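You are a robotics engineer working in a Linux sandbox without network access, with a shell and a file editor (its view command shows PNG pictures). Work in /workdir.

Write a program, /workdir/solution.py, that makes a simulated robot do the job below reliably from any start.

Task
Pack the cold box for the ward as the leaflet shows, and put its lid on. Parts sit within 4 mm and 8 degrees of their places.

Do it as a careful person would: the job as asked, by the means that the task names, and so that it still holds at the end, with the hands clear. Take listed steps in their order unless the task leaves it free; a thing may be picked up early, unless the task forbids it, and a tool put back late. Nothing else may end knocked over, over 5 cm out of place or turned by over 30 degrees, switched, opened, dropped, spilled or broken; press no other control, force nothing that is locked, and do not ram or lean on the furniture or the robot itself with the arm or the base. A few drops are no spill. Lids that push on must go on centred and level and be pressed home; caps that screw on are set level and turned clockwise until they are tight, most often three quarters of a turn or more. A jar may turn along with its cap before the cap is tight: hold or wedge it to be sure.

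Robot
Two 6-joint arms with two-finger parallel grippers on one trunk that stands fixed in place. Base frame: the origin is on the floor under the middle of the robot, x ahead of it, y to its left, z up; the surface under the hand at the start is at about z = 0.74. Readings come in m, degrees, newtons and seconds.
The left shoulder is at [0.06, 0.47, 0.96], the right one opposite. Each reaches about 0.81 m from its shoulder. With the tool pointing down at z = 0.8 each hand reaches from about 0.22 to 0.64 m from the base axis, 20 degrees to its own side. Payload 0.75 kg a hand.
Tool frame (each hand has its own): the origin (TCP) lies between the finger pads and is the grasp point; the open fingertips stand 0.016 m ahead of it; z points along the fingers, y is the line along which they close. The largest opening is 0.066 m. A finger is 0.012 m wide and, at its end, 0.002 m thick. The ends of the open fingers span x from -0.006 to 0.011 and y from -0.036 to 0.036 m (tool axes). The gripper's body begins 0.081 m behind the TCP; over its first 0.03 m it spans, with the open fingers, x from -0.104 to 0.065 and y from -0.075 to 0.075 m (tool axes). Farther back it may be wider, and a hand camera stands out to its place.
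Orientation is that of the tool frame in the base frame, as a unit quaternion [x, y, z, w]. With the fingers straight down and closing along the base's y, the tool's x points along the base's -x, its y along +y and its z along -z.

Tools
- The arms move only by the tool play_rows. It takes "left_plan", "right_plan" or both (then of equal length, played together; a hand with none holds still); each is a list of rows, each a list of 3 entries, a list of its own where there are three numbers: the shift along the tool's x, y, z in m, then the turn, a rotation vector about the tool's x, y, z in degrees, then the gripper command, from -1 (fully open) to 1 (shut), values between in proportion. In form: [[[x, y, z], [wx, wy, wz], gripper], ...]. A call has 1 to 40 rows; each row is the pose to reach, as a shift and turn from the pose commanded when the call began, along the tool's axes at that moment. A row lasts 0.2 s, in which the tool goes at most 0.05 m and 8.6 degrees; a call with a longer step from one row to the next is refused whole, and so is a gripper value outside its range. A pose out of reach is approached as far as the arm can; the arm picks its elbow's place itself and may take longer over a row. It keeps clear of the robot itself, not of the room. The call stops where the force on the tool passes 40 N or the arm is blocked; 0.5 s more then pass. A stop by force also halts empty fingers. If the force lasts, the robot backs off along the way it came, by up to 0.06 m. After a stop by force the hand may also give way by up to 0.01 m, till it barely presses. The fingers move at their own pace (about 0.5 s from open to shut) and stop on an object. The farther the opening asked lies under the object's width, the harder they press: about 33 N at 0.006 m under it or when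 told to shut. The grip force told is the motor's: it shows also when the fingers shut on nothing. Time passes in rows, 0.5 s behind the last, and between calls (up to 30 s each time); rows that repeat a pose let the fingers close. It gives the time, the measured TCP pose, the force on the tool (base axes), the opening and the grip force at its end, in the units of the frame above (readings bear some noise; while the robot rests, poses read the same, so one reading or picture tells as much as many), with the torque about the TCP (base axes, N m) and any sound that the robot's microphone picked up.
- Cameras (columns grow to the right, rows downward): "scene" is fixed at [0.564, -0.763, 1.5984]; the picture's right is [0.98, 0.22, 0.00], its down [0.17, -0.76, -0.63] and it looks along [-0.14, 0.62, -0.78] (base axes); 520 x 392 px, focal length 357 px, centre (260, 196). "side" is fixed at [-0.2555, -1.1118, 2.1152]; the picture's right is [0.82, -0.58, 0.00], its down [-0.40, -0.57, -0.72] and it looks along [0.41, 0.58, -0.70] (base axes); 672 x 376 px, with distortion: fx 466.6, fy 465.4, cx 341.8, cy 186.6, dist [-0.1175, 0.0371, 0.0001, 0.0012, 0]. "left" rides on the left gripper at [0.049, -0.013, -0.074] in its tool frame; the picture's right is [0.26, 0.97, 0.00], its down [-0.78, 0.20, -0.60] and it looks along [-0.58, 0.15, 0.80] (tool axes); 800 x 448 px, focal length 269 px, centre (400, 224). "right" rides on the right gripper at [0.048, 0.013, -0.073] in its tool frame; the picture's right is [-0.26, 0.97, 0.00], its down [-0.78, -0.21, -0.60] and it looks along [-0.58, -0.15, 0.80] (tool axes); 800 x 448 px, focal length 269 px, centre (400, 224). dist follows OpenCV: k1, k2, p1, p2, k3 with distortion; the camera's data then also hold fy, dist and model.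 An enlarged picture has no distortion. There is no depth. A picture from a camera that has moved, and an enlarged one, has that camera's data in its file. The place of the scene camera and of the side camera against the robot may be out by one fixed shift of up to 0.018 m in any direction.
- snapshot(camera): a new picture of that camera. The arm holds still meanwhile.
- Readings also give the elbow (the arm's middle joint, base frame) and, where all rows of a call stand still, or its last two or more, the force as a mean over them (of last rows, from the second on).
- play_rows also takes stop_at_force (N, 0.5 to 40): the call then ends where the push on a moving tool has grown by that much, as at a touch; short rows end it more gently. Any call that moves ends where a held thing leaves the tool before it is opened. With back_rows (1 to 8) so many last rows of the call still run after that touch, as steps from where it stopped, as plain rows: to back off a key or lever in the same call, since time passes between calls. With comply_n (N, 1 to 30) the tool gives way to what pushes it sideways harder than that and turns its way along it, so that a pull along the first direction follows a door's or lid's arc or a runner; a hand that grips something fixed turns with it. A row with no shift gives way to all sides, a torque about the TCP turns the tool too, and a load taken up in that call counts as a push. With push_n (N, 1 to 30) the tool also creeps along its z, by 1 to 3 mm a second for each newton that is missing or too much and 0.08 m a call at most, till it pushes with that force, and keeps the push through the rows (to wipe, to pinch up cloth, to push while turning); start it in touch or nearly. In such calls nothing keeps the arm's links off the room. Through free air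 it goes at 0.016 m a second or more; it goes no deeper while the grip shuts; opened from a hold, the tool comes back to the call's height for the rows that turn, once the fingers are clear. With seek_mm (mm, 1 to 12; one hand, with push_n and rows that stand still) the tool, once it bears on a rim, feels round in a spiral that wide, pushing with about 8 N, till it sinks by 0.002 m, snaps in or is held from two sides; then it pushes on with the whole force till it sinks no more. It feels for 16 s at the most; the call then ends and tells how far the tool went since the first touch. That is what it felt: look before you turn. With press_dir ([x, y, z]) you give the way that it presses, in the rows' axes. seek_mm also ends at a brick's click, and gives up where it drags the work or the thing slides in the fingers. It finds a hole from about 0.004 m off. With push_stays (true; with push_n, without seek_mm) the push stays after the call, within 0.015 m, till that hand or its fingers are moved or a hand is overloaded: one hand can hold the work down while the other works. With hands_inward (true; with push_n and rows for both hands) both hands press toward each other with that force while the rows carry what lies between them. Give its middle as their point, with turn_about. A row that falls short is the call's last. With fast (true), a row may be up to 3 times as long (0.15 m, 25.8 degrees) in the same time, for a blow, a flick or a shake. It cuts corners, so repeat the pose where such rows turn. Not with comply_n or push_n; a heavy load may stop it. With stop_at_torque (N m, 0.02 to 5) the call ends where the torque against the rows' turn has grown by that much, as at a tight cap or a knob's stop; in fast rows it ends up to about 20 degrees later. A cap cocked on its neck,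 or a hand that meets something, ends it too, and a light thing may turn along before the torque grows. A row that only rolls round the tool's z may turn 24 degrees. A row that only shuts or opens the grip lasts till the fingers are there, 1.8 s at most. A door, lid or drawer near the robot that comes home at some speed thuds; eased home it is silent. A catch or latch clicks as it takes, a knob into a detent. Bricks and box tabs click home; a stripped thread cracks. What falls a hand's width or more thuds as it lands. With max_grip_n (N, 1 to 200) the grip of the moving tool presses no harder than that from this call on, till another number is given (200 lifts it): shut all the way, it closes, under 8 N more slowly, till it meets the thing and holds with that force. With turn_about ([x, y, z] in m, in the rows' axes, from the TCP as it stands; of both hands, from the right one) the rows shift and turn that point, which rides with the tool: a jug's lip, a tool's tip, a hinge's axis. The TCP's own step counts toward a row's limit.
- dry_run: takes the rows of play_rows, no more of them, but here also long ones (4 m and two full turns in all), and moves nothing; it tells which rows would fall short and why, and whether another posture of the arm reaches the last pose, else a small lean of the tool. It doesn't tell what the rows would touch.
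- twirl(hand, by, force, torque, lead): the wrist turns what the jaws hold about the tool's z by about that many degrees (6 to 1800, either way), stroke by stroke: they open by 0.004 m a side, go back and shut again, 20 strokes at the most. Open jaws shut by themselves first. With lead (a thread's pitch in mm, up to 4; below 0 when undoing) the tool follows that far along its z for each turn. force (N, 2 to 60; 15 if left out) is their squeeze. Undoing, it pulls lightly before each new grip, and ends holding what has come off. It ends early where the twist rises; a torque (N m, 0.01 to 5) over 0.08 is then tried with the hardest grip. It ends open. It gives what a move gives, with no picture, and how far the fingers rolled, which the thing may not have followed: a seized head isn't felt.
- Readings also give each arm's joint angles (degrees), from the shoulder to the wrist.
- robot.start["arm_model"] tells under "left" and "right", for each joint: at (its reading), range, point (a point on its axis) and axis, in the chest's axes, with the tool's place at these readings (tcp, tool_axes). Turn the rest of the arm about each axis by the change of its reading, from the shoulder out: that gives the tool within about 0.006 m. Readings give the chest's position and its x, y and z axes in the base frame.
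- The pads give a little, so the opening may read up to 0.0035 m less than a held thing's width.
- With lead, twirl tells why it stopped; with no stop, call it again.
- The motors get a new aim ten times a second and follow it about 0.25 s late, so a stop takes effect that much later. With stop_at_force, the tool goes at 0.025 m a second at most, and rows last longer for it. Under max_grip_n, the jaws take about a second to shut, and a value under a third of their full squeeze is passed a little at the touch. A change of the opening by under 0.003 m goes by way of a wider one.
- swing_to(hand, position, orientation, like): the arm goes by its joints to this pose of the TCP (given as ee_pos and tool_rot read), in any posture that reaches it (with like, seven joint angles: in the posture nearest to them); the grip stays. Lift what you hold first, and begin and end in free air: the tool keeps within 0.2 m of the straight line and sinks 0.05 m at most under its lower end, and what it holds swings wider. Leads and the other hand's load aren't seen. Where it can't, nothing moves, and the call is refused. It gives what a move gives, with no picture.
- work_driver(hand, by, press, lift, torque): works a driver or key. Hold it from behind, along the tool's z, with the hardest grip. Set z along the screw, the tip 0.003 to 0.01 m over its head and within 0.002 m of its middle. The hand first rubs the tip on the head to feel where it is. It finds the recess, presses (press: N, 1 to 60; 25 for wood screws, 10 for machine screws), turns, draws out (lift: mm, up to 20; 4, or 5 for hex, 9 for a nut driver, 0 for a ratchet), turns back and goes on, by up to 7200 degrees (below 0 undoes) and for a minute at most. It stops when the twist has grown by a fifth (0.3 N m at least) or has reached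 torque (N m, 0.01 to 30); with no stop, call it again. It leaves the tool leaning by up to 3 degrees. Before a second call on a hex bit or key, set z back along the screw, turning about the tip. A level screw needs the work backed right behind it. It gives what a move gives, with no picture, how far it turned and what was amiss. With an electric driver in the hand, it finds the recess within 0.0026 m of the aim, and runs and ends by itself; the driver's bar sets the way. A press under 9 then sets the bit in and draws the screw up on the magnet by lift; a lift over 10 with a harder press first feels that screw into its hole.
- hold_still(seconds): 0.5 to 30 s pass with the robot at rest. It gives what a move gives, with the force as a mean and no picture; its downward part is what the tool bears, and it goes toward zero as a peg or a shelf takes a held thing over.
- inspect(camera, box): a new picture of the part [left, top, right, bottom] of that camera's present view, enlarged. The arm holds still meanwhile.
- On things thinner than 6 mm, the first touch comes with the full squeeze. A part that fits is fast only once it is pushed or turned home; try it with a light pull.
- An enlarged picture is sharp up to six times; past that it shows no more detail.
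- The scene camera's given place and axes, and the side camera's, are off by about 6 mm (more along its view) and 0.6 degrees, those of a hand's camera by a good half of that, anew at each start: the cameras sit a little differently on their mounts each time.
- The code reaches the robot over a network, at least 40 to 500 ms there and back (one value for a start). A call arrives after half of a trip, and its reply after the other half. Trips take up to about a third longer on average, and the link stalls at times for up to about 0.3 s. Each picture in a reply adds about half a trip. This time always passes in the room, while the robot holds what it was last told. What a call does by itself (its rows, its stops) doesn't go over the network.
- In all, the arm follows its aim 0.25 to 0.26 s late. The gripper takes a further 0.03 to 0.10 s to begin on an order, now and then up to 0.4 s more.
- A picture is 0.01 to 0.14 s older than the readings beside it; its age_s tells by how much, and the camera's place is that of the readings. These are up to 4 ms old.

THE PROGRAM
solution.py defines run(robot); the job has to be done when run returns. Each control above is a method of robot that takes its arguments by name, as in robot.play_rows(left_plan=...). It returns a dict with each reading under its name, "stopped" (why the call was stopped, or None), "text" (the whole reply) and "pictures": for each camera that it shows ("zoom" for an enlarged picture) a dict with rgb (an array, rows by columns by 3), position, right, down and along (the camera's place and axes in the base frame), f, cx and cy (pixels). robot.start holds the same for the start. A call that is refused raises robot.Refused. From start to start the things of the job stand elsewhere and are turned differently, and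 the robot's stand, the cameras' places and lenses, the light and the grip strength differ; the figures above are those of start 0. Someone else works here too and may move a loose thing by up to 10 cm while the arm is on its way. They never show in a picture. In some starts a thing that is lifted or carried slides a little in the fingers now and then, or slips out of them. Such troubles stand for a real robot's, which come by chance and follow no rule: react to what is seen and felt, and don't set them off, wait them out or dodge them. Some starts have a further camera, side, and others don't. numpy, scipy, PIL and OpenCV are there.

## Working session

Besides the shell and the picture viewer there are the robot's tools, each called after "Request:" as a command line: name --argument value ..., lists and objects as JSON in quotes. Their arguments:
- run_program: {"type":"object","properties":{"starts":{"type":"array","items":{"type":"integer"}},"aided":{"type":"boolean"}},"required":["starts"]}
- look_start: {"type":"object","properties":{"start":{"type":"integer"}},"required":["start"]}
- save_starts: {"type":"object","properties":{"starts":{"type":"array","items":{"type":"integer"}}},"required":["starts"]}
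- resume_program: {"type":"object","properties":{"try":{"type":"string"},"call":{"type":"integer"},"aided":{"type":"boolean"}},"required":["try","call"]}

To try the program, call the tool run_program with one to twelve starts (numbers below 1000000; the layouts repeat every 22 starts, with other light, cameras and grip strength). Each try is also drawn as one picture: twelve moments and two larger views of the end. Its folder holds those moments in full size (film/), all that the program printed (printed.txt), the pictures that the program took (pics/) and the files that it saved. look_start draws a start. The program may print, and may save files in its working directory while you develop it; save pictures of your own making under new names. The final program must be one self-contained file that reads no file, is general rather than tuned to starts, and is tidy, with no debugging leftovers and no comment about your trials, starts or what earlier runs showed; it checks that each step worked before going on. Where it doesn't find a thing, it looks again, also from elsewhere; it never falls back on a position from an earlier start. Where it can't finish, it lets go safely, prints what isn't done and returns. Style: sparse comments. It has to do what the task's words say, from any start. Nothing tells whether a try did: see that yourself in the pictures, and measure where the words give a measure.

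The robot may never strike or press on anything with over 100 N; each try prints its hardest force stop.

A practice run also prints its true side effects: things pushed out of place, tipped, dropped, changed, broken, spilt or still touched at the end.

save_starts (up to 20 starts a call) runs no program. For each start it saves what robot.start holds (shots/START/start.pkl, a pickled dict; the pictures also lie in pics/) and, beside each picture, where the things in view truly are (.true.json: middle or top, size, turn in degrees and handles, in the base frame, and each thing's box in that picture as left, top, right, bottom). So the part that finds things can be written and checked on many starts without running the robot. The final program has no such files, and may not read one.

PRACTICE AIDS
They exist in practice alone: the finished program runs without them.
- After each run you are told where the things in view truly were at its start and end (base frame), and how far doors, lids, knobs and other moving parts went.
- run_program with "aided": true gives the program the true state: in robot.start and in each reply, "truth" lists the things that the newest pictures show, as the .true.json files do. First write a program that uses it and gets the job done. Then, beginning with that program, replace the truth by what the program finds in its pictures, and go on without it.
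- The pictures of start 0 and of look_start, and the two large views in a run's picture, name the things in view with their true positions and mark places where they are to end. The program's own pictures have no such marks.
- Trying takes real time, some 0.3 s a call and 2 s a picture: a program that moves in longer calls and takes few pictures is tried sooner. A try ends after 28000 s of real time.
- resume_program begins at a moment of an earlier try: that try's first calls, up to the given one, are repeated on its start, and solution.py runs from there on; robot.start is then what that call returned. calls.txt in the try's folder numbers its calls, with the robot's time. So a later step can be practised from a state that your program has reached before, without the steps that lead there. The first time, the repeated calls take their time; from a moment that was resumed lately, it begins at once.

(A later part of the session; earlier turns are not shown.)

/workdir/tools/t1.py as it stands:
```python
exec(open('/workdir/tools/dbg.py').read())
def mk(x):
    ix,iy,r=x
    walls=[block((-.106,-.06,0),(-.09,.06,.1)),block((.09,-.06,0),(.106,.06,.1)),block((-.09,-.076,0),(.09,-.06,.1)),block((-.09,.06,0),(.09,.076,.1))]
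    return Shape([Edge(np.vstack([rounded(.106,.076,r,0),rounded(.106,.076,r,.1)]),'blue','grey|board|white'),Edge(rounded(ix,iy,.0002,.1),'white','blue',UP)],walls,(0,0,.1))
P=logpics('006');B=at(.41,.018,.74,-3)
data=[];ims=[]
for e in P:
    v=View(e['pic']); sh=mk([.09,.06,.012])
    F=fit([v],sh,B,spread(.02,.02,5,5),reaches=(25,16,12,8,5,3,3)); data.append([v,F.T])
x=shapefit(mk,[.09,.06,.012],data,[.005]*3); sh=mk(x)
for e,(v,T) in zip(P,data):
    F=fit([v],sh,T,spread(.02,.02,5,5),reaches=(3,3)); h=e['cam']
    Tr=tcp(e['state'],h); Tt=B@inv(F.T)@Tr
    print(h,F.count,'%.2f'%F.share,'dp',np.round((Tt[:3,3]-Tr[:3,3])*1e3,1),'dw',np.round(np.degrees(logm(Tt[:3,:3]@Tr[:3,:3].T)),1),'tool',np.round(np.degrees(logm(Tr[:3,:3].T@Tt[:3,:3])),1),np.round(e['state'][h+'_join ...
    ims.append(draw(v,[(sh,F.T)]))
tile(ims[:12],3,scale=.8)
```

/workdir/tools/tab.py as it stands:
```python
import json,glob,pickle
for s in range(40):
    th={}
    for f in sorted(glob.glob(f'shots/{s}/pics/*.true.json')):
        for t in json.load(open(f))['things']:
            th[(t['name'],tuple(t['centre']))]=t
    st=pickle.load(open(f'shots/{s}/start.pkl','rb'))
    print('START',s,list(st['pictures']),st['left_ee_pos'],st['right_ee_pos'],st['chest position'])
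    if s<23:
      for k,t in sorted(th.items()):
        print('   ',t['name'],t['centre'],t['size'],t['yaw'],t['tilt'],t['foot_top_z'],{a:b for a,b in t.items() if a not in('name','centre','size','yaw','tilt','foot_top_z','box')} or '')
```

```bash
cd /workdir; cat tools/t5.py tools/dbg.py exp/base.py tools/t2.py; python3 tools/tab.py
```

```text
exec(open('/workdir/tools/dbg.py').read())
def finger_solids(w,grow=0):
    s=w/2; out=[]
    for sg in(1,-1):
        tip=[(x,s+y,.014) for x in(-.001,.0086) for y in(-.0008,.0006)]+[(x,s+y,-.037) for x in(-.021,.018) for y in(.003,.0235)]
        lump=[(.018+.0115*np.cos(a),s+y,-.049+.0115*np.sin(a)) for a in np.arange(8)*np.pi/4 for y in(.004,.0265)]
        for P in(tip,lump,corners((-.027,s+.003,-.078),(.022,s+.0265,-.036))): out.append(planes(np.array(P)*[1,sg,1])-[0,0,0,grow])
    return out
def V(e):
    h=e['cam']; return View(e['pic'],blockers=[] if h=='scene' else moved(tcp(e['state'],h),finger_solids(e['state'][h+'_grip_width'],.002)))
def radial(P): return unit(P*[1,1,0])
def box(x):
    ix,iy,r=x
    walls=[block((-.106,-.062,0),(-.09,.062,.1)),block((.09,-.062,0),(.106,.062,.1)),block((-.092,-.076,0),(.092,-.06,.1)),block((-.092,.06,0),(.092,.076,.1))]
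    return Shape([Edge(np.vstack([rounded(.106,.076,r,0),rounded(.106,.076,r,.1)]),'blue'),Edge(rounded(ix,iy,.0002,.1)[::-1],'blue','grey',UP)],walls,(0,0,.1))
def insert(x):
    h,r,hr,o,fx,fy,fr,pr,ph,fz=x
    E=[Edge(np.vstack([rounded(.0625,.0585,r,0),rounded(.0625,.0585,r,h)]),'foam')]
    E+=[Edge(ring(hr,h,40,a*o,b*o),'foam','foam',UP,shade=-1) for a,b in((1,1),(-1,1),(-1,-1))]
    E+=[Edge(rounded(fx,fy,fr,h+fz,o,-o),'yellow',None,UP,line=True),Edge(np.vstack([ring(pr,h),ring(pr,ph-.0015),ring(pr-.0015,ph)]),'white','foam')]
    return Shape(E,[block((-.06,-.056,0),(.06,.056,h)),drum(pr,h,ph)],(0,0,.04))
def pack(x):
    h,r,f,cr,hx=x
    return Shape([Edge(filleted(hx,.057,0,h,r,f),'cyan'),Edge(np.vstack([ring(cr,h),ring(cr,.073),ring(cr-.001,.074)]),'white','cyan')],[block((-.009,-.056,0),(.009,.056,h)),drum(cr,h,.074)],(0,0,.05))
def logger(x):
    r,f,hy=x
    return Shape([Edge(filleted(.015,hy,0,.06,r,f),'yellow')],[],(0,0,.04))
def vial(x):
    cr,c0,b0,b1,br=x
    return Shape([Edge(np.vstack([ring(cr,c0),ring(cr,.0573),ring(cr-.0007,.058)]),'orange'),Edge(ring(br,b0),'orange','grey',radial(ring(1,0))),Edge(ring(br,b1)[::-1],'orange','grey',radial(ring(1,0))[::-1])],[drum(cr,.048,.058)],(0,0,.045))
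def lid(x):
    z0,z1,r,hx,hy,gx,gy,zc=x
    return Shape([Edge(rounded(.106,.076,r,z1),'white',None,UP,shade=1),Edge(np.vstack([rounded(.106,.076,r,z0),rounded(.106,.076,r,z1)]),'grey','board'),Edge(corners((-hx,-hy,zc),(hx,hy,.046)),'blue'),Edge(corners((-gx,-gy,z1),(gx,gy,zc)),'blue',keep=lambda P:P[:,2]<zc-.002)],[block((-.101,-.071,z0),(.101,.071,z1)),block((-hx,-hy,zc),(hx,hy,.046))],(0,0,.03))
if __name__=='__main__':
  P=logpics('007'); Z=[e for i,e in enumerate(P) if i%2==1][:19]; ims=[]
  def go(make,x0,sig,T,idx,show,R=(40,30,20,12,8,5,3)):
    print(make.__name__); data=[]
    for i in idx:
        v=V(Z[i]); F=fit([v],make(np.array(x0)/1e3),T,spread(.03,.02,3,4),reaches=R); data.append([v,F.T])
    x=shapefit(make,np.array(x0)/1e3,data,np.array(sig)/1e3,rounds=(8,5,4,3,3,3),info=spread(.02,.02,3,3))
    for k in show: ims.append(draw(data[k][0],[(make(x),data[k][1])]))
    print([(lambda F:(F.count,round(F.share,2)))(fit([v],make(x),T,spread(.02,.02,3,3),reaches=(3,))) for v,T in data])
  go(insert,[33,8,16,30,19.2,8.6,3,8,72,.2],[3,3,1,1,1,1,1,1,.01,.3],at(.568,.265,.746,-90),[6,7,8,9],[0,3])
  go(pack,[60,3,3,8.5,10],[2,2,2,1,.3],at(.384,-.458,.74,-21),[3,13,14,15],[1,3])
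  go(logger,[2,2,6],[2,2,.3],at(.425,.385,.74,14),[10,11],[0])
  go(vial,[10,54.5,24,32,15.1],[1,2,3,3,.02],at(.476,.387,.74,0),[1,6,8,9,11],[3,4])
  go(lid,[10,24,14,32,8,31,7,42],[5,5,2,3,2,3,2,3],at(.53,-.219,.746,0),[4,16,17,18],[1,3])
  tile(ims,3,scale=.8)
import sys,glob,pickle,json,os
sys.path.insert(0,'/workdir/tools')
exec(''.join(open(f).read() for f in sorted(glob.glob('/workdir/src/*.py'))))
np.set_printoptions(precision=4,suppress=True,linewidth=170)
def draw(view,items,scale=1,others=(),crop=None):
    im=cv2.resize(view.rgb[...,::-1].astype('u1'),None,fx=scale,fy=scale,interpolation=cv2.INTER_CUBIC)
    for shape,T in items:
        P,t,n,w=measure(view,shape,T,3,others); uv=view.project(xf(T,P)); r=np.abs((n*(t-uv)).sum(1))
        for q,ww,rr in zip((uv+.5)*scale-.5,w,r):
            cv2.circle(im,(int(q[0]*16),int(q[1]*16)),14,(0,255,0) if ww>0 and rr<1.3 else (0,0,255),-1,cv2.LINE_AA,4)
    if crop: im=im[crop[1]*scale:crop[3]*scale,crop[0]*scale:crop[2]*scale]
    return im
def tile(ims,cols,out='/workdir/view/a.png',scale=1):
    ims=[cv2.resize(i,None,fx=scale,fy=scale,interpolation=cv2.INTER_AREA) if scale!=1 else i for i in ims]
    h=max(i.shape[0] for i in ims);w=max(i.shape[1] for i in ims); S=np.zeros(((len(ims)+cols-1)//cols*h,cols*w,3),np.uint8)
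    for k,i in enumerate(ims): S[k//cols*h:k//cols*h+i.shape[0],k%cols*w:k%cols*w+i.shape[1]]=i
    cv2.imwrite(out,S)
def logpics(run): return [e for e in pickle.load(open(glob.glob(f'/workdir/runs/{run}*/log.pkl')[0],'rb')) if e['kind']=='pic']
def vrect(view,T,ra,rb,res,grid=.005,ax=(0,1)):
    from rect import rect
    p={'rgb':view.rgb.astype('u1'),'f':view.f,'cx':view.c[0]+.5,'cy':view.c[1]+.5,'position':view.eye,'right':view.T[:3,0],'down':view.T[:3,1],'along':view.T[:3,2]}
    return rect(p,T[:3,3],T[:3,ax[0]],T[:3,ax[1]],ra,rb,res,grid)
def tcp(s,h): return pose(s[h+'_ee_pos'],Rotation.from_quat(s[h+'_tool_rot']).as_matrix())
def shapefit(make,x0,data,sig,rounds=(5,3,3,3),info=None):
    """alternate pose fits and shape updates; data: list of [view,T]"""
    x=np.array(x0,float); info=spread(.02,.02,5,5) if info is None else info
    for reach in rounds:
        sh=make(x); Js=[];rs=[]
        for i,(v,T) in enumerate(data):
            F=fit([v],sh,T,info,reaches=(reach,)); T=F.T; data[i][1]=T
            solids=moved(T,sh.solids,-.0006); rows=[]
            pert=[make(x+1e-5*np.eye(len(x))[k]) for k in range(len(x))]
            for ie,e in enumerate(sh.edges):
                P,uv,n=e.samples(v,T,3); ok=v.sees(xf(T,P),solids)
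                if not ok.any(): continue
                P,uv,n=P[ok],uv[ok],n[ok]; r,sc=find_steps(v,e,uv,n,reach)
                W=xf(T,P); G=np.hstack([n*v.f,-(n*(uv-v.c)).sum(1,keepdims=True)])@v.T[:3,:3].T/v.depth(W)[:,None]
                J=np.hstack([G,np.cross(W-xf(T,sh.centre),G)])
                if e.normal is None: order=cv2.convexHull(v.project(xf(T,e.points)).astype('f4'),returnPoints=False).ravel()
                else: order=np.arange(len(e.points))
                A=e.points[order];Bb=e.points[np.roll(order,-1)];d=Bb-A
                t=np.clip(((P[:,None]-A)*d).sum(2)/np.maximum((d*d).sum(1),1e-14),0,1); k=norm(A+t[...,None]*d-P[:,None],axis=2).argmin(1); t=t[np.arange(len(P)),k][:,None]
                S=[]
                for p in pert:
                    dp=(p.edges[ie].points-e.points)/1e-5; dP=dp[order[k]]*(1-t)+dp[np.roll(order,-1)[k]]*t
                    S.append((G*(dP@T[:3,:3].T)).sum(1))
                w=(sc>.2)/(1+(r/(.3*reach))**2)
                rows.append(np.hstack([J,np.array(S).T,r[:,None]])*w[:,None])
            M=np.vstack(rows); Jp=M[:,:6]; M=M[:,6:]
            M=M-Jp@np.linalg.solve(Jp.T@Jp+info,Jp.T@M); Js.append(M)
        M=np.vstack(Js); H=M[:,:-1].T@M[:,:-1]+np.diag(1/np.array(sig)**2)
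        x=x+np.linalg.solve(H,M[:,:-1].T@M[:,-1]+(np.array(x0)-x)/np.array(sig)**2)
        print(np.round(x*1e3,2),'rms %.2f'%np.sqrt((M[:,-1]**2).mean()))
    print('sd',np.round(np.sqrt(np.diag(np.linalg.inv(H)))*1e3,2))
    return x
import numpy as np, cv2, pickle, time
from scipy.spatial.transform import Rotation as Rot
def tool(yaw,pitch=0.,roll=0.):
    return Rot.from_euler('z',yaw,degrees=True).as_matrix()@np.diag([-1.,1,-1])@Rot.from_euler('yx',[-pitch,roll],degrees=True).as_matrix()
class Rig:
    def __init__(s,robot):
        s.r=robot; s.st=robot.start; s.grip={'left':-1,'right':-1}; s.log=[]; s.truth=robot.start.get('truth')
    def pose(s,h):
        return np.array(s.st[h+'_ee_pos']),Rot.from_quat(s.st[h+'_tool_rot']).as_matrix()
    def rec(s,kind,r,**k):
        d={a:b for a,b in r.items() if a!='pictures'}; d['kind']=kind; d.update(k); s.log.append(d)
    def play(s,h,rows,**k):
        r=s.r.play_rows(**{h+'_plan':rows},**k); s.st=r; s.rec('play',r,hand=h,rows=rows)
        if r['stopped']: print('STOP',r['stopped'])
        return r
    def move(s,h,p,R,step=.03,deg=7,hold=1,**k):
        p0,R0=s.pose(h); d=R0.T@(np.array(p)-p0); w=Rot.from_matrix(R0.T@R).as_rotvec(degrees=True)
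        n=int(max(1,np.ceil(np.linalg.norm(d)/step),np.ceil(np.linalg.norm(w)/deg)))
        rows=[[(d*t).tolist(),(w*t).tolist(),s.grip[h]] for t in list(np.arange(1,n+1)/n)+[1]*hold]
        r=s.play(h,rows,**k)
        p1,R1=s.pose(h)
        print(h,'to',np.round(p,3),'err',np.round((p1-p)*1e3,1),np.round(Rot.from_matrix(R1@R.T).as_rotvec(degrees=True),1),'F',r[h+'_contact_force'],'q',r[h+'_joint angles'],'t',r['t'])
        return r
    def set(s,h,g,n=3):
        s.grip[h]=g; r=s.play(h,[[[0,0,0],[0,0,0],g]]*n); print('grip',g,r[h+'_grip_width'],r[h+'_finger_force']); return r
    def snap(s,c,box=None):
        r=s.r.snapshot(camera=c) if box is None else s.r.inspect(camera=c,box=box)
        p=r['pictures'][c if box is None else 'zoom']
        s.rec('pic',r,cam=c,pic=p,state={a:b for a,b in s.st.items() if a not in('pictures','truth')})
        if 'truth' in r: s.truth=r['truth']
        return p
    def save(s): pickle.dump(s.log,open('log.pkl','wb'))
def px(p,X):
    d=np.array(X)-p['position']; return np.array([p['cx']+p['f']*(d@p['right'])/(d@p['along']),p['cy']+p['f']*(d@p['down'])/(d@p['along'])])
def zoom(g,c,X,r):
    p=g.snap(c); u=px(p,X); H,W=p['rgb'].shape[:2]
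    hh=max(p['f']*r/((np.array(X)-p['position'])@p['along']),H/12); ww=hh*W/H
    hh=min(hh,H/2); ww=min(ww,W/2)
    u=np.clip(u,[ww,hh],[W-ww,H-hh])
    return g.snap(c,[int(u[0]-ww),int(u[1]-hh),int(u[0]+ww),int(u[1]+hh)])
def look(g,h,X,yaw,pitch,dist,ang,r):
    R=tool(yaw,pitch); a=np.radians(ang)
    cam=np.array([.049,0,-.074]); p=np.array(X)-R@(cam+dist*np.array([-np.sin(a),0,np.cos(a)]))
    g.move(h,p,R); zoom(g,h,X,r)
exec(open('/workdir/tools/t1.py').read().split('for e,(v,T) in zip')[0])
from scipy.optimize import least_squares
st=pickle.load(open('shots/11/start.pkl','rb')); IDX=[0,1,3,4,5,6]
def fk(h,q,full=False):
    m=st['arm_model'][h]; T=pose(st['chest position']); ax=[];pt=[]
    for i,k in enumerate(IDX):
        a=unit(np.array(m['axis'][k]));p=np.array(m['point'][k]); ax.append(T[:3,:3]@a); pt.append(xf(T,p))
        R=expm(a*np.radians(q[i]-m['at'][k])); T=T@pose(p-R@p,R)
    T=T@pose(m['tcp'],Rotation.from_matrix(np.array(m['tool_axes']).T).as_matrix())
    return (T,np.array(ax),np.array(pt)) if full else T
for h in('left','right'):
    D=[];err=[]
    for e,(v,T) in zip(P,data):
        if e['cam']!=h: continue
        Tr=tcp(e['state'],h); q=np.array(e['state'][h+'_joint angles'])[IDX]
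        err.append(gap(fk(h,q),Tr))
        F=fit([v],sh0:=mk(x),T,spread(.02,.02,5,5),reaches=(3,3)); D.append((q,Tr,B@inv(F.T)@Tr))
    print(h,'fk err',np.max(err,0), 'mount',(inv(Tr)@data[-1 if h=='right' else 12][0].T)[:3,3])
    def model(p,q,Tr):
        T,ax,pt=fk(h,q,True)
        com=[(pt[1]+pt[2])/2,pt[3],(pt[4]+T[:3,3])/2-.02*T[:3,2]]; ms=[.8,.9,.9]; first=[1,2,4]
        tau=np.array([sum(m*9.81*(ax[i]@np.cross(c-pt[i],-UP)) for c,m,f in zip(com,ms,[1,2,5]) if i<=f) for i in range(6)])
        dq=p[:6].copy(); dq[1]+=p[6]*tau[1]; dq[2]+=p[7]*tau[2]; dq[4]+=p[8]*tau[4]; dq[3]+=p[9]*tau[3]
        return pose(p[16:19]/1e3,expm(np.radians(p[19:22])))@fk(h,q+dq)@inv(T)@Tr@pose(p[10:13]/1e3,expm(np.radians(p[13:16])))
    def res(p,sig):
        r=[]
        for q,Tr,Tt in D:
            M=model(p,q,Tr); r+=[(M[:3,3]-Tt[:3,3])*1e3/.4,np.degrees(logm(M[:3,:3]@Tt[:3,:3].T))/.1]
        return np.concatenate(r+[p/sig])
    for name,sig in(('offs',[3]*6+[1e-4]*4+[4]*3+[.4]*3+[.3]*3+[1e-3,1e-3,.02]),('sag',[3]*6+[.5,.5,3,3]+[4]*3+[.4]*3+[.3]*3+[1e-3,1e-3,.02]),('base',[3]*6+[.5,.5,3,3]+[4]*3+[3]*3+[5]*3+[1,1,1])):
        s=least_squares(res,np.zeros(22),args=(np.array(sig),),x_scale=sig); r=s.fun[:-22].reshape(-1,6)*[.4,.4,.4,.1,.1,.1]
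        print(name,np.round(s.x,2),'\n   rms',np.sqrt((r**2).mean(0)).round(2))
    print(r.round(1)[:9])
START 0 ['scene', 'right', 'left', 'side'] [0.3325, 0.1212, 1.0463] [0.3253, -0.136, 1.0265] [-0.0001, -0.0001, 0.9601]
    cold box [0.468, -0.058, 0.79] [0.212, 0.152, 0.1] -177.0 0 [0.74, 0.84] 
    cold box lid [0.53, -0.269, 0.769] [0.212, 0.152, 0.046] 0.0 0 [0.746, 0.792] 
    cold dose board [0.525, 0.185, 0.749] [0.19, 0.22, 0.018] -90.0 0 [0.74, 0.758] 
    cool pack [0.505, -0.532, 0.777] [0.02, 0.114, 0.074] 80.0 0 [0.74, 0.814] 
    cool pack [0.505, -0.375, 0.783] [0.02, 0.114, 0.074] -90.0 0 [0.746, 0.82] 
    cool pack board [0.525, -0.325, 0.743] [0.27, 0.23, 0.006] -90.0 0 [0.74, 0.746] 
    insulin vial [0.43, 0.161, 0.775] [0.03, 0.03, 0.058] 93.0 0 [0.746, 0.804] 
    insulin vial [0.555, 0.117, 0.775] [0.03, 0.03, 0.058] 173.0 0 [0.746, 0.804] 
    insulin vial [0.624, 0.361, 0.769] [0.03, 0.03, 0.058] -68.0 0 [0.74, 0.798] 
    temperature logger [0.545, 0.071, 0.77] [0.03, 0.012, 0.06] 64.0 0 [0.74, 0.8] 
    vial insert [0.568, 0.215, 0.782] [0.125, 0.117, 0.072] -90.0 0 [0.746, 0.818] 
START 1 ['scene', 'right', 'left', 'side'] [0.3276, 0.1315, 0.9837] [0.3601, -0.2114, 1.0583] [-0.0, 0.0001, 0.9599]
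    cold box [0.485, -0.087, 0.79] [0.212, 0.152, 0.1] -173.0 0 [0.74, 0.84] 
    cold box lid [0.53, -0.269, 0.769] [0.212, 0.152, 0.046] 0.0 0 [0.746, 0.792] 
    cold dose board [0.525, 0.185, 0.749] [0.19, 0.22, 0.018] -90.0 0 [0.74, 0.758] 
    cool pack [0.343, -0.282, 0.777] [0.02, 0.114, 0.074] 165.0 0 [0.74, 0.814] 
    cool pack [0.536, -0.551, 0.777] [0.02, 0.114, 0.074] -49.0 0 [0.74, 0.814] 
    cool pack board [0.525, -0.325, 0.743] [0.27, 0.23, 0.006] -90.0 0 [0.74, 0.746] 
    insulin vial [0.364, 0.256, 0.769] [0.03, 0.03, 0.058] 137.0 0 [0.74, 0.798] 
    insulin vial [0.549, 0.069, 0.769] [0.03, 0.03, 0.058] -83.0 0 [0.74, 0.798] 
    insulin vial [0.614, 0.416, 0.769] [0.03, 0.03, 0.058] 5.0 0 [0.74, 0.798] 
    temperature logger [0.468, 0.061, 0.77] [0.03, 0.012, 0.06] -69.0 0 [0.74, 0.8] 
    vial insert [0.568, 0.215, 0.782] [0.125, 0.117, 0.072] -90.0 0 [0.746, 0.818] 
START 2 ['scene', 'right', 'left', 'side'] [0.3382, 0.1034, 1.0357] [0.3283, -0.1277, 0.983] [0.0001, -0.0001, 0.96]
    cold box [0.529, 0.055, 0.79] [0.212, 0.152, 0.1] -89.0 0 [0.74, 0.84] 
    cold box lid [0.53, -0.169, 0.769] [0.212, 0.152, 0.046] 0.0 0 [0.746, 0.792] 
    cold dose board [0.525, 0.285, 0.749] [0.19, 0.22, 0.018] -90.0 0 [0.74, 0.758] 
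    cool pack [0.489, -0.429, 0.777] [0.02, 0.114, 0.074] 126.0 0 [0.74, 0.814] 
    cool pack [0.588, -0.351, 0.783] [0.02, 0.114, 0.074] -7.0 0 [0.746, 0.82] 
    cool pack board [0.525, -0.225, 0.743] [0.27, 0.23, 0.006] -90.0 0 [0.74, 0.746] 
    insulin vial [0.335, 0.384, 0.769] [0.03, 0.03, 0.058] 129.0 0 [0.74, 0.798] 
    insulin vial [0.376, -0.02, 0.769] [0.03, 0.03, 0.058] -83.0 0 [0.74, 0.798] 
    insulin vial [0.609, 0.202, 0.775] [0.03, 0.03, 0.058] -49.0 0 [0.746, 0.804] 
< truncated lines 215-304 >
...] 
    cool pack [0.603, -0.325, 0.783] [0.02, 0.114, 0.074] -103.0 0 [0.746, 0.82] 
    cool pack board [0.525, -0.221, 0.743] [0.27, 0.23, 0.006] -90.0 0 [0.74, 0.746] 
    insulin vial [0.463, 0.447, 0.769] [0.03, 0.03, 0.058] -141.0 0 [0.74, 0.798] 
    insulin vial [0.605, 0.147, 0.769] [0.03, 0.03, 0.058] 46.0 0 [0.74, 0.798] 
    insulin vial [0.639, 0.492, 0.769] [0.03, 0.03, 0.058] 92.0 0 [0.74, 0.798] 
    temperature logger [0.621, 0.008, 0.77] [0.03, 0.012, 0.06] 70.0 0 [0.74, 0.8] 
    vial insert [0.568, 0.315, 0.782] [0.125, 0.117, 0.072] -90.0 0 [0.746, 0.818] 
START 11 ['scene', 'right', 'left', 'side'] [0.3362, 0.109, 0.983] [0.3337, -0.1142, 1.0069] [-0.0001, -0.0001, 0.96]
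    cold box [0.41, 0.018, 0.79] [0.212, 0.152, 0.1] -3.0 0 [0.74, 0.84] 
    cold box lid [0.58, -0.219, 0.769] [0.212, 0.152, 0.046] 0.0 0 [0.746, 0.792] 
    cold dose board [0.575, 0.235, 0.749] [0.19, 0.22, 0.018] -90.0 0 [0.74, 0.758] 
    cool pack [0.502, -0.433, 0.777] [0.02, 0.114, 0.074] 102.0 0 [0.74, 0.814] 
    cool pack [0.576, -0.34, 0.783] [0.02, 0.114, 0.074] -84.0 0 [0.746, 0.82] 
    cool pack board [0.575, -0.275, 0.743] [0.27, 0.23, 0.006] -90.0 0 [0.74, 0.746] 
    insulin vial [0.545, 0.4, 0.769] [0.03, 0.03, 0.058] 153.0 0 [0.74, 0.798] 
    insulin vial [0.595, 0.191, 0.775] [0.03, 0.03, 0.058] -52.0 0 [0.746, 0.804] 
    insulin vial [0.648, -0.089, 0.769] [0.03, 0.03, 0.058] -39.0 0 [0.74, 0.798] 
    temperature logger [0.377, 0.253, 0.77] [0.03, 0.012, 0.06] -119.0 0 [0.74, 0.8] 
    vial insert [0.65, 0.034, 0.776] [0.125, 0.117, 0.072] -2.0 0 [0.74, 0.812] 
START 12 ['scene', 'right', 'left', 'side'] [0.4072, 0.3361, 1.073] [0.2872, -0.0095, 1.046] [0.0001, 0.0001, 0.9599]
    cold box [0.547, 0.161, 0.79] [0.212, 0.152, 0.1] -95.0 0 [0.74, 0.84] 
    cold box lid [0.464, -0.065, 0.769] [0.212, 0.152, 0.046] 179.0 0 [0.746, 0.792] 
    cold dose board [0.525, 0.385, 0.749] [0.19, 0.22, 0.018] -90.0 0 [0.74, 0.758] 
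    cool pack [0.547, -0.208, 0.783] [0.02, 0.114, 0.074] 97.0 0 [0.746, 0.82] 
    cool pack [0.573, -0.352, 0.777] [0.02, 0.114, 0.074] -51.0 0 [0.74, 0.814] 
    cool pack board [0.507, -0.14, 0.743] [0.27, 0.23, 0.006] -90.0 0 [0.74, 0.746] 
    insulin vial [0.366, 0.41, 0.769] [0.03, 0.03, 0.058] 113.0 0 [0.74, 0.798] 
    insulin vial [0.371, 0.214, 0.769] [0.03, 0.03, 0.058] 130.0 0 [0.74, 0.798] 
    insulin vial [0.396, 0.527, 0.769] [0.03, 0.03, 0.058] -60.0 0 [0.74, 0.798] 
    temperature logger [0.332, 0.265, 0.77] [0.03, 0.012, 0.06] -168.0 0 [0.74, 0.8] 
    vial insert [0.559, 0.47, 0.782] [0.125, 0.117, 0.072] 75.0 0 [0.746, 0.818] 
START 13 ['scene', 'right', 'left', 'side'] [0.3633, 0.2077, 1.0239] [0.3201, -0.1502, 1.0577] [0.0001, 0.0001, 0.9599]
    cold box [0.525, 0.05, 0.79] [0.212, 0.152, 0.1] -90.0 0 [0.74, 0.84] 
    cold box lid [0.53, -0.169, 0.769] [0.212, 0.152, 0.046] 0.0 0 [0.746, 0.792] 
    cold dose board [0.528, 0.287, 0.749] [0.19, 0.22, 0.018] -98.0 0 [0.74, 0.758] 
    cool pack [0.461, -0.313, 0.783] [0.02, 0.114, 0.074] 123.0 0 [0.746, 0.82] 
    cool pack [0.56, -0.397, 0.777] [0.02, 0.114, 0.074] 79.0 0 [0.74, 0.814] 
    cool pack board [0.525, -0.225, 0.743] [0.27, 0.23, 0.006] -90.0 0 [0.74, 0.746] 
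    insulin vial [0.348, 0.304, 0.769] [0.03, 0.03, 0.058] -174.0 0 [0.74, 0.798] 
    insulin vial [0.373, 0.102, 0.769] [0.03, 0.03, 0.058] 173.0 0 [0.74, 0.798] 
    insulin vial [0.625, 0.197, 0.775] [0.03, 0.03, 0.058] -165.0 0 [0.746, 0.804] 
    temperature logger [0.38, 0.043, 0.77] [0.03, 0.012, 0.06] -15.0 0 [0.74, 0.8] 
    vial insert [0.593, 0.36, 0.782] [0.125, 0.117, 0.072] 36.0 0 [0.746, 0.818] 
START 14 ['scene', 'right', 'left', 'side'] [0.4023, 0.2625, 1.0249] [0.3355, -0.1071, 0.9821] [0.0, 0.0, 0.9599]
    cold box [0.527, 0.092, 0.79] [0.212, 0.152, 0.1] -91.0 0 [0.74, 0.84] 
    cold box lid [0.53, -0.119, 0.769] [0.212, 0.152, 0.046] 0.0 0 [0.746, 0.792] 
    cold dose board [0.539, 0.353, 0.749] [0.19, 0.22, 0.018] -99.0 0 [0.74, 0.758] 
    cool pack [0.445, -0.359, 0.78] [0.02, 0.114, 0.074] 177.0 3 [0.74, 0.82] 
    cool pack [0.596, -0.247, 0.783] [0.02, 0.114, 0.074] -67.0 0 [0.746, 0.82] 
    cool pack board [0.525, -0.175, 0.743] [0.27, 0.23, 0.006] -90.0 0 [0.74, 0.746] 
    insulin vial [0.339, 0.362, 0.769] [0.03, 0.03, 0.058] -51.0 0 [0.74, 0.798] 
    insulin vial [0.372, 0.298, 0.769] [0.03, 0.03, 0.058] 138.0 0 [0.74, 0.798] 
    insulin vial [0.381, 0.199, 0.769] [0.03, 0.03, 0.058] 51.0 0 [0.74, 0.798] 
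    temperature logger [0.638, 0.184, 0.77] [0.03, 0.012, 0.06] 77.0 0 [0.74, 0.8] 
    vial insert [0.583, 0.484, 0.78] [0.125, 0.117, 0.072] -82.0 3 [0.74, 0.82] 
START 15 ['scene', 'right', 'left', 'side'] [0.3646, 0.2043, 1.0347] [0.3255, -0.1374, 1.008] [-0.0002, -0.0002, 0.96]
    cold box [0.555, 0.016, 0.79] [0.212, 0.152, 0.1] -2.0 0 [0.74, 0.84] 
    cold box lid [0.53, -0.169, 0.769] [0.212, 0.152, 0.046] 0.0 0 [0.746, 0.792] 
    cold dose board [0.525, 0.285, 0.749] [0.19, 0.22, 0.018] -90.0 0 [0.74, 0.758] 
    cool pack [0.505, -0.275, 0.783] [0.02, 0.114, 0.074] -90.0 0 [0.746, 0.82] 
    cool pack [0.549, -0.43, 0.777] [0.02, 0.114, 0.074] -57.0 0 [0.74, 0.814] 
    cool pack board [0.525, -0.225, 0.743] [0.27, 0.23, 0.006] -90.0 0 [0.74, 0.746] 
    insulin vial [0.397, 0.022, 0.769] [0.03, 0.03, 0.058] -131.0 0 [0.74, 0.798] 
    insulin vial [0.42, 0.33, 0.775] [0.03, 0.03, 0.058] -155.0 0 [0.746, 0.804] 
    insulin vial [0.487, 0.412, 0.769] [0.03, 0.03, 0.058] 65.0 0 [0.74, 0.798] 
    temperature logger [0.306, 0.342, 0.77] [0.03, 0.012, 0.06] 162.0 0 [0.74, 0.8] 
    vial insert [0.592, 0.397, 0.781] [0.125, 0.117, 0.072] -92.0 5 [0.74, 0.822] 
START 16 ['scene', 'right', 'left', 'side'] [0.3338, 0.1165, 0.9833] [0.3183, -0.1531, 1.0169] [0.0, -0.0001, 0.96]
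    cold box [0.545, 0.021, 0.79] [0.212, 0.152, 0.1] 1.0 0 [0.74, 0.84] 
    cold box lid [0.58, -0.219, 0.769] [0.212, 0.152, 0.046] 0.0 0 [0.746, 0.792] 
    cold dose board [0.576, 0.23, 0.749] [0.19, 0.22, 0.018] -92.0 0 [0.74, 0.758] 
    cool pack [0.416, -0.4, 0.75] [0.02, 0.114, 0.074] -174.0 90 [0.74, 0.76] 
    cool pack [0.555, -0.325, 0.783] [0.02, 0.114, 0.074] -90.0 0 [0.746, 0.82] 
    cool pack board [0.575, -0.275, 0.743] [0.27, 0.23, 0.006] -90.0 0 [0.74, 0.746] 
    insulin vial [0.376, 0.224, 0.769] [0.03, 0.03, 0.058] 30.0 0 [0.74, 0.798] 
    insulin vial [0.45, -0.096, 0.769] [0.03, 0.03, 0.058] -131.0 0 [0.74, 0.798] 
    insulin vial [0.727, 0.152, 0.755] [0.03, 0.03, 0.058] 93.0 90 [0.737, 0.772] 
    temperature logger [0.408, 0.338, 0.77] [0.03, 0.012, 0.06] 15.0 0 [0.74, 0.8] 
    vial insert [0.639, 0.347, 0.781] [0.125, 0.117, 0.072] -108.0 4 [0.74, 0.821] 
START 17 ['scene', 'right', 'left', 'side'] [0.37, 0.1946, 0.9844] [0.2759, -0.0863, 1.0577] [0.0, 0.0001, 0.9601]
    cold box [0.525, 0.024, 0.79] [0.212, 0.152, 0.1] -168.0 0 [0.74, 0.84] 
    cold box lid [0.53, -0.169, 0.769] [0.212, 0.152, 0.046] 0.0 0 [0.746, 0.792] 
    cold dose board [0.535, 0.305, 0.749] [0.19, 0.22, 0.018] -78.0 0 [0.74, 0.758] 
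    cool pack [0.505, -0.275, 0.783] [0.02, 0.114, 0.074] -90.0 0 [0.746, 0.82] 
    cool pack [0.552, -0.407, 0.78] [0.02, 0.114, 0.074] 28.0 3 [0.74, 0.82] 
    cool pack board [0.525, -0.225, 0.743] [0.27, 0.23, 0.006] -90.0 0 [0.74, 0.746] 
    insulin vial [0.315, 0.217, 0.769] [0.03, 0.03, 0.058] 19.0 0 [0.74, 0.798] 
    insulin vial [0.546, 0.321, 0.775] [0.03, 0.03, 0.058] -54.0 0 [0.746, 0.804] 
    insulin vial [0.593, 0.222, 0.775] [0.03, 0.03, 0.058] -59.0 0 [0.746, 0.804] 
    temperature logger [0.409, 0.209, 0.746] [0.03, 0.012, 0.06] 108.0 90 [0.74, 0.752] 
    vial insert [0.506, 0.423, 0.781] [0.125, 0.117, 0.072] -127.0 3 [0.74, 0.821] 
START 18 ['scene', 'right', 'left', 'side'] [0.3304, 0.1246, 0.9826] [0.3754, -0.1809, 1.0093] [-0.0001, 0.0001, 0.9599]
    cold box [0.525, 0.05, 0.79] [0.212, 0.152, 0.1] -90.0 0 [0.74, 0.84] 
    cold box lid [0.53, -0.169, 0.769] [0.212, 0.152, 0.046] 0.0 0 [0.746, 0.792] 
    cold dose board [0.525, 0.285, 0.749] [0.19, 0.22, 0.018] -90.0 0 [0.74, 0.758] 
    cool pack [0.474, -0.293, 0.783] [0.02, 0.114, 0.074] 86.0 0 [0.746, 0.82] 
    cool pack [0.59, -0.506, 0.777] [0.02, 0.114, 0.074] 54.0 0 [0.74, 0.814] 
    cool pack board [0.525, -0.225, 0.743] [0.27, 0.23, 0.006] -90.0 0 [0.74, 0.746] 
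    insulin vial [0.364, 0.287, 0.769] [0.03, 0.03, 0.058] 9.0 0 [0.74, 0.798] 
    insulin vial [0.387, 0.385, 0.769] [0.03, 0.03, 0.058] 121.0 0 [0.74, 0.798] 
    insulin vial [0.587, 0.196, 0.775] [0.03, 0.03, 0.058] -28.0 0 [0.746, 0.804] 
    temperature logger [0.386, -0.068, 0.77] [0.03, 0.012, 0.06] -103.0 0 [0.74, 0.8] 
    vial insert [0.605, 0.385, 0.782] [0.125, 0.117, 0.072] -4.0 5 [0.74, 0.823] 
START 19 ['scene', 'right', 'left', 'side'] [0.3142, 0.1635, 1.0608] [0.3698, -0.1937, 1.0137] [0.0001, 0.0001, 0.96]
    cold box [0.575, 0.0, 0.79] [0.212, 0.152, 0.1] -90.0 0 [0.74, 0.84] 
    cold box lid [0.58, -0.219, 0.769] [0.212, 0.152, 0.046] 0.0 0 [0.746, 0.792] 
    cold dose board [0.576, 0.238, 0.749] [0.19, 0.22, 0.018] -84.0 0 [0.74, 0.758] 
    cool pack [0.388, -0.099, 0.777] [0.02, 0.114, 0.074] 175.0 0 [0.74, 0.814] 
    cool pack [0.589, -0.477, 0.777] [0.02, 0.114, 0.074] -33.0 0 [0.74, 0.814] 
    cool pack board [0.575, -0.275, 0.743] [0.27, 0.23, 0.006] -90.0 0 [0.74, 0.746] 
    insulin vial [0.368, 0.233, 0.769] [0.03, 0.03, 0.058] -57.0 0 [0.74, 0.798] 
    insulin vial [0.434, 0.074, 0.769] [0.03, 0.03, 0.058] -54.0 0 [0.74, 0.798] 
    insulin vial [0.656, 0.154, 0.775] [0.03, 0.03, 0.058] -74.0 0 [0.746, 0.804] 
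    temperature logger [0.422, 0.264, 0.77] [0.03, 0.012, 0.06] 165.0 0 [0.74, 0.8] 
    vial insert [0.646, 0.314, 0.782] [0.125, 0.117, 0.072] -96.0 0 [0.746, 0.818] 
START 20 ['scene', 'right', 'left', 'side'] [0.3959, 0.3411, 1.0098] [0.3494, -0.0314, 0.9822] [0.0, 0.0002, 0.9598]
    cold box [0.383, 0.155, 0.79] [0.212, 0.152, 0.1] -165.0 0 [0.74, 0.84] 
    cold box lid [0.53, -0.069, 0.769] [0.212, 0.152, 0.046] 0.0 0 [0.746, 0.792] 
    cold dose board [0.525, 0.385, 0.749] [0.19, 0.22, 0.018] -90.0 0 [0.74, 0.758] 
    cool pack [0.555, -0.224, 0.783] [0.02, 0.114, 0.074] 103.0 0 [0.746, 0.82] 
    cool pack [0.571, -0.344, 0.777] [0.02, 0.114, 0.074] -86.0 0 [0.74, 0.814] 
    cool pack board [0.525, -0.125, 0.743] [0.27, 0.23, 0.006] -90.0 0 [0.74, 0.746] 
    insulin vial [0.379, 0.501, 0.769] [0.03, 0.03, 0.058] 155.0 0 [0.74, 0.798] 
    insulin vial [0.571, 0.26, 0.769] [0.03, 0.03, 0.058] -137.0 0 [0.74, 0.798] 
    insulin vial [0.654, 0.165, 0.769] [0.03, 0.03, 0.058] -153.0 0 [0.74, 0.798] 
    temperature logger [0.611, 0.048, 0.77] [0.03, 0.012, 0.06] -15.0 0 [0.74, 0.8] 
    vial insert [0.583, 0.504, 0.781] [0.125, 0.117, 0.072] -26.0 3 [0.74, 0.821] 
START 21 ['scene', 'right', 'left', 'side'] [0.3455, 0.2363, 1.0624] [0.3298, -0.1236, 0.9835] [-0.0, 0.0002, 0.9601]
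    cold box [0.435, 0.118, 0.79] [0.212, 0.152, 0.1] 173.0 0 [0.74, 0.84] 
    cold box lid [0.546, -0.082, 0.769] [0.212, 0.152, 0.046] -175.0 0 [0.746, 0.792] 
    cold dose board [0.541, 0.334, 0.749] [0.19, 0.22, 0.018] -92.0 0 [0.74, 0.758] 
    cool pack [0.57, -0.437, 0.777] [0.02, 0.114, 0.074] -131.0 0 [0.74, 0.814] 
    cool pack [0.6, -0.258, 0.783] [0.02, 0.114, 0.074] -173.0 0 [0.746, 0.82] 
    cool pack board [0.517, -0.165, 0.743] [0.27, 0.23, 0.006] -91.0 0 [0.74, 0.746] 
    insulin vial [0.365, 0.448, 0.769] [0.03, 0.03, 0.058] -173.0 0 [0.74, 0.798] 
    insulin vial [0.586, 0.038, 0.769] [0.03, 0.03, 0.058] 61.0 0 [0.74, 0.798] 
    insulin vial [0.604, 0.132, 0.769] [0.03, 0.03, 0.058] -153.0 0 [0.74, 0.798] 
    temperature logger [0.615, 0.187, 0.77] [0.03, 0.012, 0.06] -75.0 0 [0.74, 0.8] 
    vial insert [0.558, 0.481, 0.779] [0.125, 0.117, 0.072] 10.0 3 [0.74, 0.819] 
START 22 ['scene', 'right', 'left', 'side'] [0.3363, 0.1103, 1.0394] [0.378, -0.1751, 0.984] [0.0001, -0.0001, 0.9599]
    cold box [0.468, -0.058, 0.79] [0.212, 0.152, 0.1] -177.0 0 [0.74, 0.84] 
    cold box leaflet [0.776, -0.018, 0.873] [0.42, 0.193, 0.265] -89.0 0 [0.74, 1.005] 
    cold box lid [0.53, -0.269, 0.769] [0.212, 0.152, 0.046] 0.0 0 [0.746, 0.792] 
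    cold dose board [0.525, 0.185, 0.749] [0.19, 0.22, 0.018] -90.0 0 [0.74, 0.758] 
    cool pack [0.505, -0.532, 0.777] [0.02, 0.114, 0.074] 80.0 0 [0.74, 0.814] 
    cool pack [0.505, -0.375, 0.783] [0.02, 0.114, 0.074] -90.0 0 [0.746, 0.82] 
    cool pack board [0.525, -0.325, 0.743] [0.27, 0.23, 0.006] -90.0 0 [0.74, 0.746] 
    insulin vial [0.43, 0.161, 0.775] [0.03, 0.03, 0.058] 93.0 0 [0.746, 0.804] 
    insulin vial [0.555, 0.117, 0.775] [0.03, 0.03, 0.058] 173.0 0 [0.746, 0.804] 
    insulin vial [0.624, 0.361, 0.769] [0.03, 0.03, 0.058] -68.0 0 [0.74, 0.798] 
    temperature logger [0.545, 0.071, 0.77] [0.03, 0.012, 0.06] 64.0 0 [0.74, 0.8] 
    vial insert [0.568, 0.215, 0.782] [0.125, 0.117, 0.072] -90.0 0 [0.746, 0.818] 
START 23 ['scene', 'right', 'left', 'side'] [0.2739, 0.0932, 1.0514] [0.317, -0.1554, 1.0323] [0.0, 0.0002, 0.96]
START 24 ['scene', 'right', 'left', 'side'] [0.3402, 0.0956, 1.026] [0.3781, -0.1746, 0.9832] [0.0, 0.0002, 0.96]
START 25 ['scene', 'right', 'left', 'side'] [0.3518, 0.2255, 1.0272] [0.3448, -0.0687, 0.9813] [0.0002, 0.0, 0.96]
START 26 ['scene', 'right', 'left', 'side'] [0.3157, 0.1607, 1.0435] [0.336, -0.1072, 1.0341] [0.0002, 0.0001, 0.9601]
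START 27 ['scene', 'right', 'left', 'side'] [0.3937, 0.2539, 1.0556] [0.3259, -0.135, 1.0401] [-0.0001, -0.0, 0.9601]
START 28 ['scene', 'right', 'left', 'side'] [0.4379, 0.3054, 1.0323] [0.3406, -0.0907, 1.0334] [-0.0001, -0.0002, 0.96]
START 29 ['scene', 'right', 'left', 'side'] [0.3344, 0.1141, 0.9832] [0.3146, -0.1615, 1.0944] [-0.0001, -0.0001, 0.96]
START 30 ['scene', 'right', 'left', 'side'] [0.3055, 0.1793, 1.1115] [0.3356, -0.1073, 0.9838] [0.0, -0.0, 0.96]
START 31 ['scene', 'right', 'left', 'side'] [0.3392, 0.7024, 1.0525] [0.3259, -0.1347, 0.9839] [-0.0001, 0.0001, 0.96]
START 32 ['scene', 'right', 'left', 'side'] [0.3197, 0.1506, 1.0577] [0.3234, -0.142, 1.0616] [0.0, -0.0001, 0.9599]
START 33 ['scene', 'right', 'left', 'side'] [0.3142, 0.1638, 1.0658] [0.3098, -0.1703, 1.0816] [-0.0, -0.0001, 0.9601]
START 34 ['scene', 'right', 'left', 'side'] [0.3521, 0.3197, 1.1123] [0.2849, -0.0403, 1.0536] [-0.0001, 0.0001, 0.96]
START 35 ['scene', 'right', 'left', 'side'] [0.3854, 0.1613, 0.9818] [0.3232, -0.143, 1.0386] [-0.0, -0.0001, 0.96]
START 36 ['scene', 'right', 'left', 'side'] [0.3691, 0.1963, 1.0103] [0.2714, -0.0985, 1.0654] [-0.0, 0.0002, 0.9599]
START 37 ['scene', 'right', 'left', 'side'] [0.3782, 0.1763, 0.9837] [0.2795, -0.0708, 1.0462] [0.0001, -0.0, 0.96]
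START 38 ['scene', 'right', 'left', 'side'] [0.2769, 0.0854, 1.0716] [0.2592, -0.1291, 1.0912] [0.0001, 0.0001, 0.9601]
START 39 ['scene', 'right', 'left', 'side'] [0.2739, 0.0959, 1.0626] [0.3329, -0.117, 0.9837] [-0.0001, 0.0, 0.9599]
```

View /workdir/start0/pics/000_scene.png

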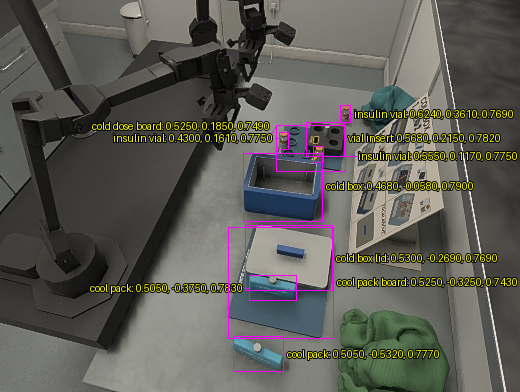

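View /workdir/start0/pics/000_left.png

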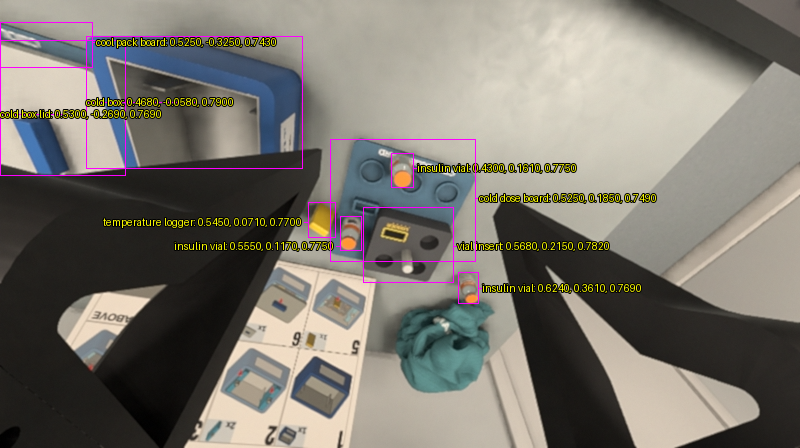

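```bash
cd /workdir; cat > tools/map.py <<'EOF'
import json,glob,cv2,numpy as np,sys
ims=[]
for s in range(22):
    seen={}
    for f in glob.glob(f'shots/{s}/pics/*.true.json')+glob.glob(f'shots/{s+22}/pics/*.true.json'):
        d=json.load(open(f)); d=d if isinstance(d,list) else d.get('things',d)
        for t in d: seen[(t['name'],tuple(np.round(t['centre'],2)))]=t
    im=np.full((230,400,3),255,np.uint8); k=300
    px=lambda x,y:(int(200-y*k),int(230-(x-.15)*k))
    for sy in(.47,-.47):
        for r in(.58,.66): cv2.circle(im,px(.06,sy),int(r*k),(210,210,210),1)
    cv2.line(im,px(.25,.7),px(.25,-.7),(200,200,200))
    for t in sorted(seen.values(),key=lambda t:'board' not in t['name']):
        c=t['centre'];a=np.radians(t['yaw']);sz=t['size']
        if 'leaflet' in t['name']: sz=[sz[0],sz[1]]
        if t.get('tilt',0)>45: sz=[sz[2],sz[1]] if 'pack' in t['name'] else [sz[0],sz[2]]
        R=np.array([[np.cos(a),-np.sin(a)],[np.sin(a),np.cos(a)]])
        P=[px(*(c[:2]+R@[i*sz[0]/2,j*sz[1]/2])) for i,j in((1,1),(-1,1),(-1,-1),(1,-1))]
        col={'cold box':(255,0,0),'cool pack':(200,200,0),'insulin vial':(0,120,255),'temperature logger':(0,200,220),'vial insert':(0,0,0),'cold box lid':(150,0,150)}.get(t['name'],(170,170,170))
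        cv2.polylines(im,[np.array(P)],True,col,1 if col==(170,170,170) else 2)
        if t['name'] in('cold box','vial insert'): cv2.line(im,P[2],P[3],(0,0,255),3)
    cv2.putText(im,str(s),(5,20),0,.7,(0,0,0),2); cv2.rectangle(im,(0,0),(399,229),(0,0,0)); ims.append(im)
ims+=[ims[0]*0]*2
cv2.imwrite('view/map.png',np.vstack([np.hstack(ims[i:i+4]) for i in range(0,24,4)]))
EOF
python3 tools/map.py
```

```text
(no output)
```

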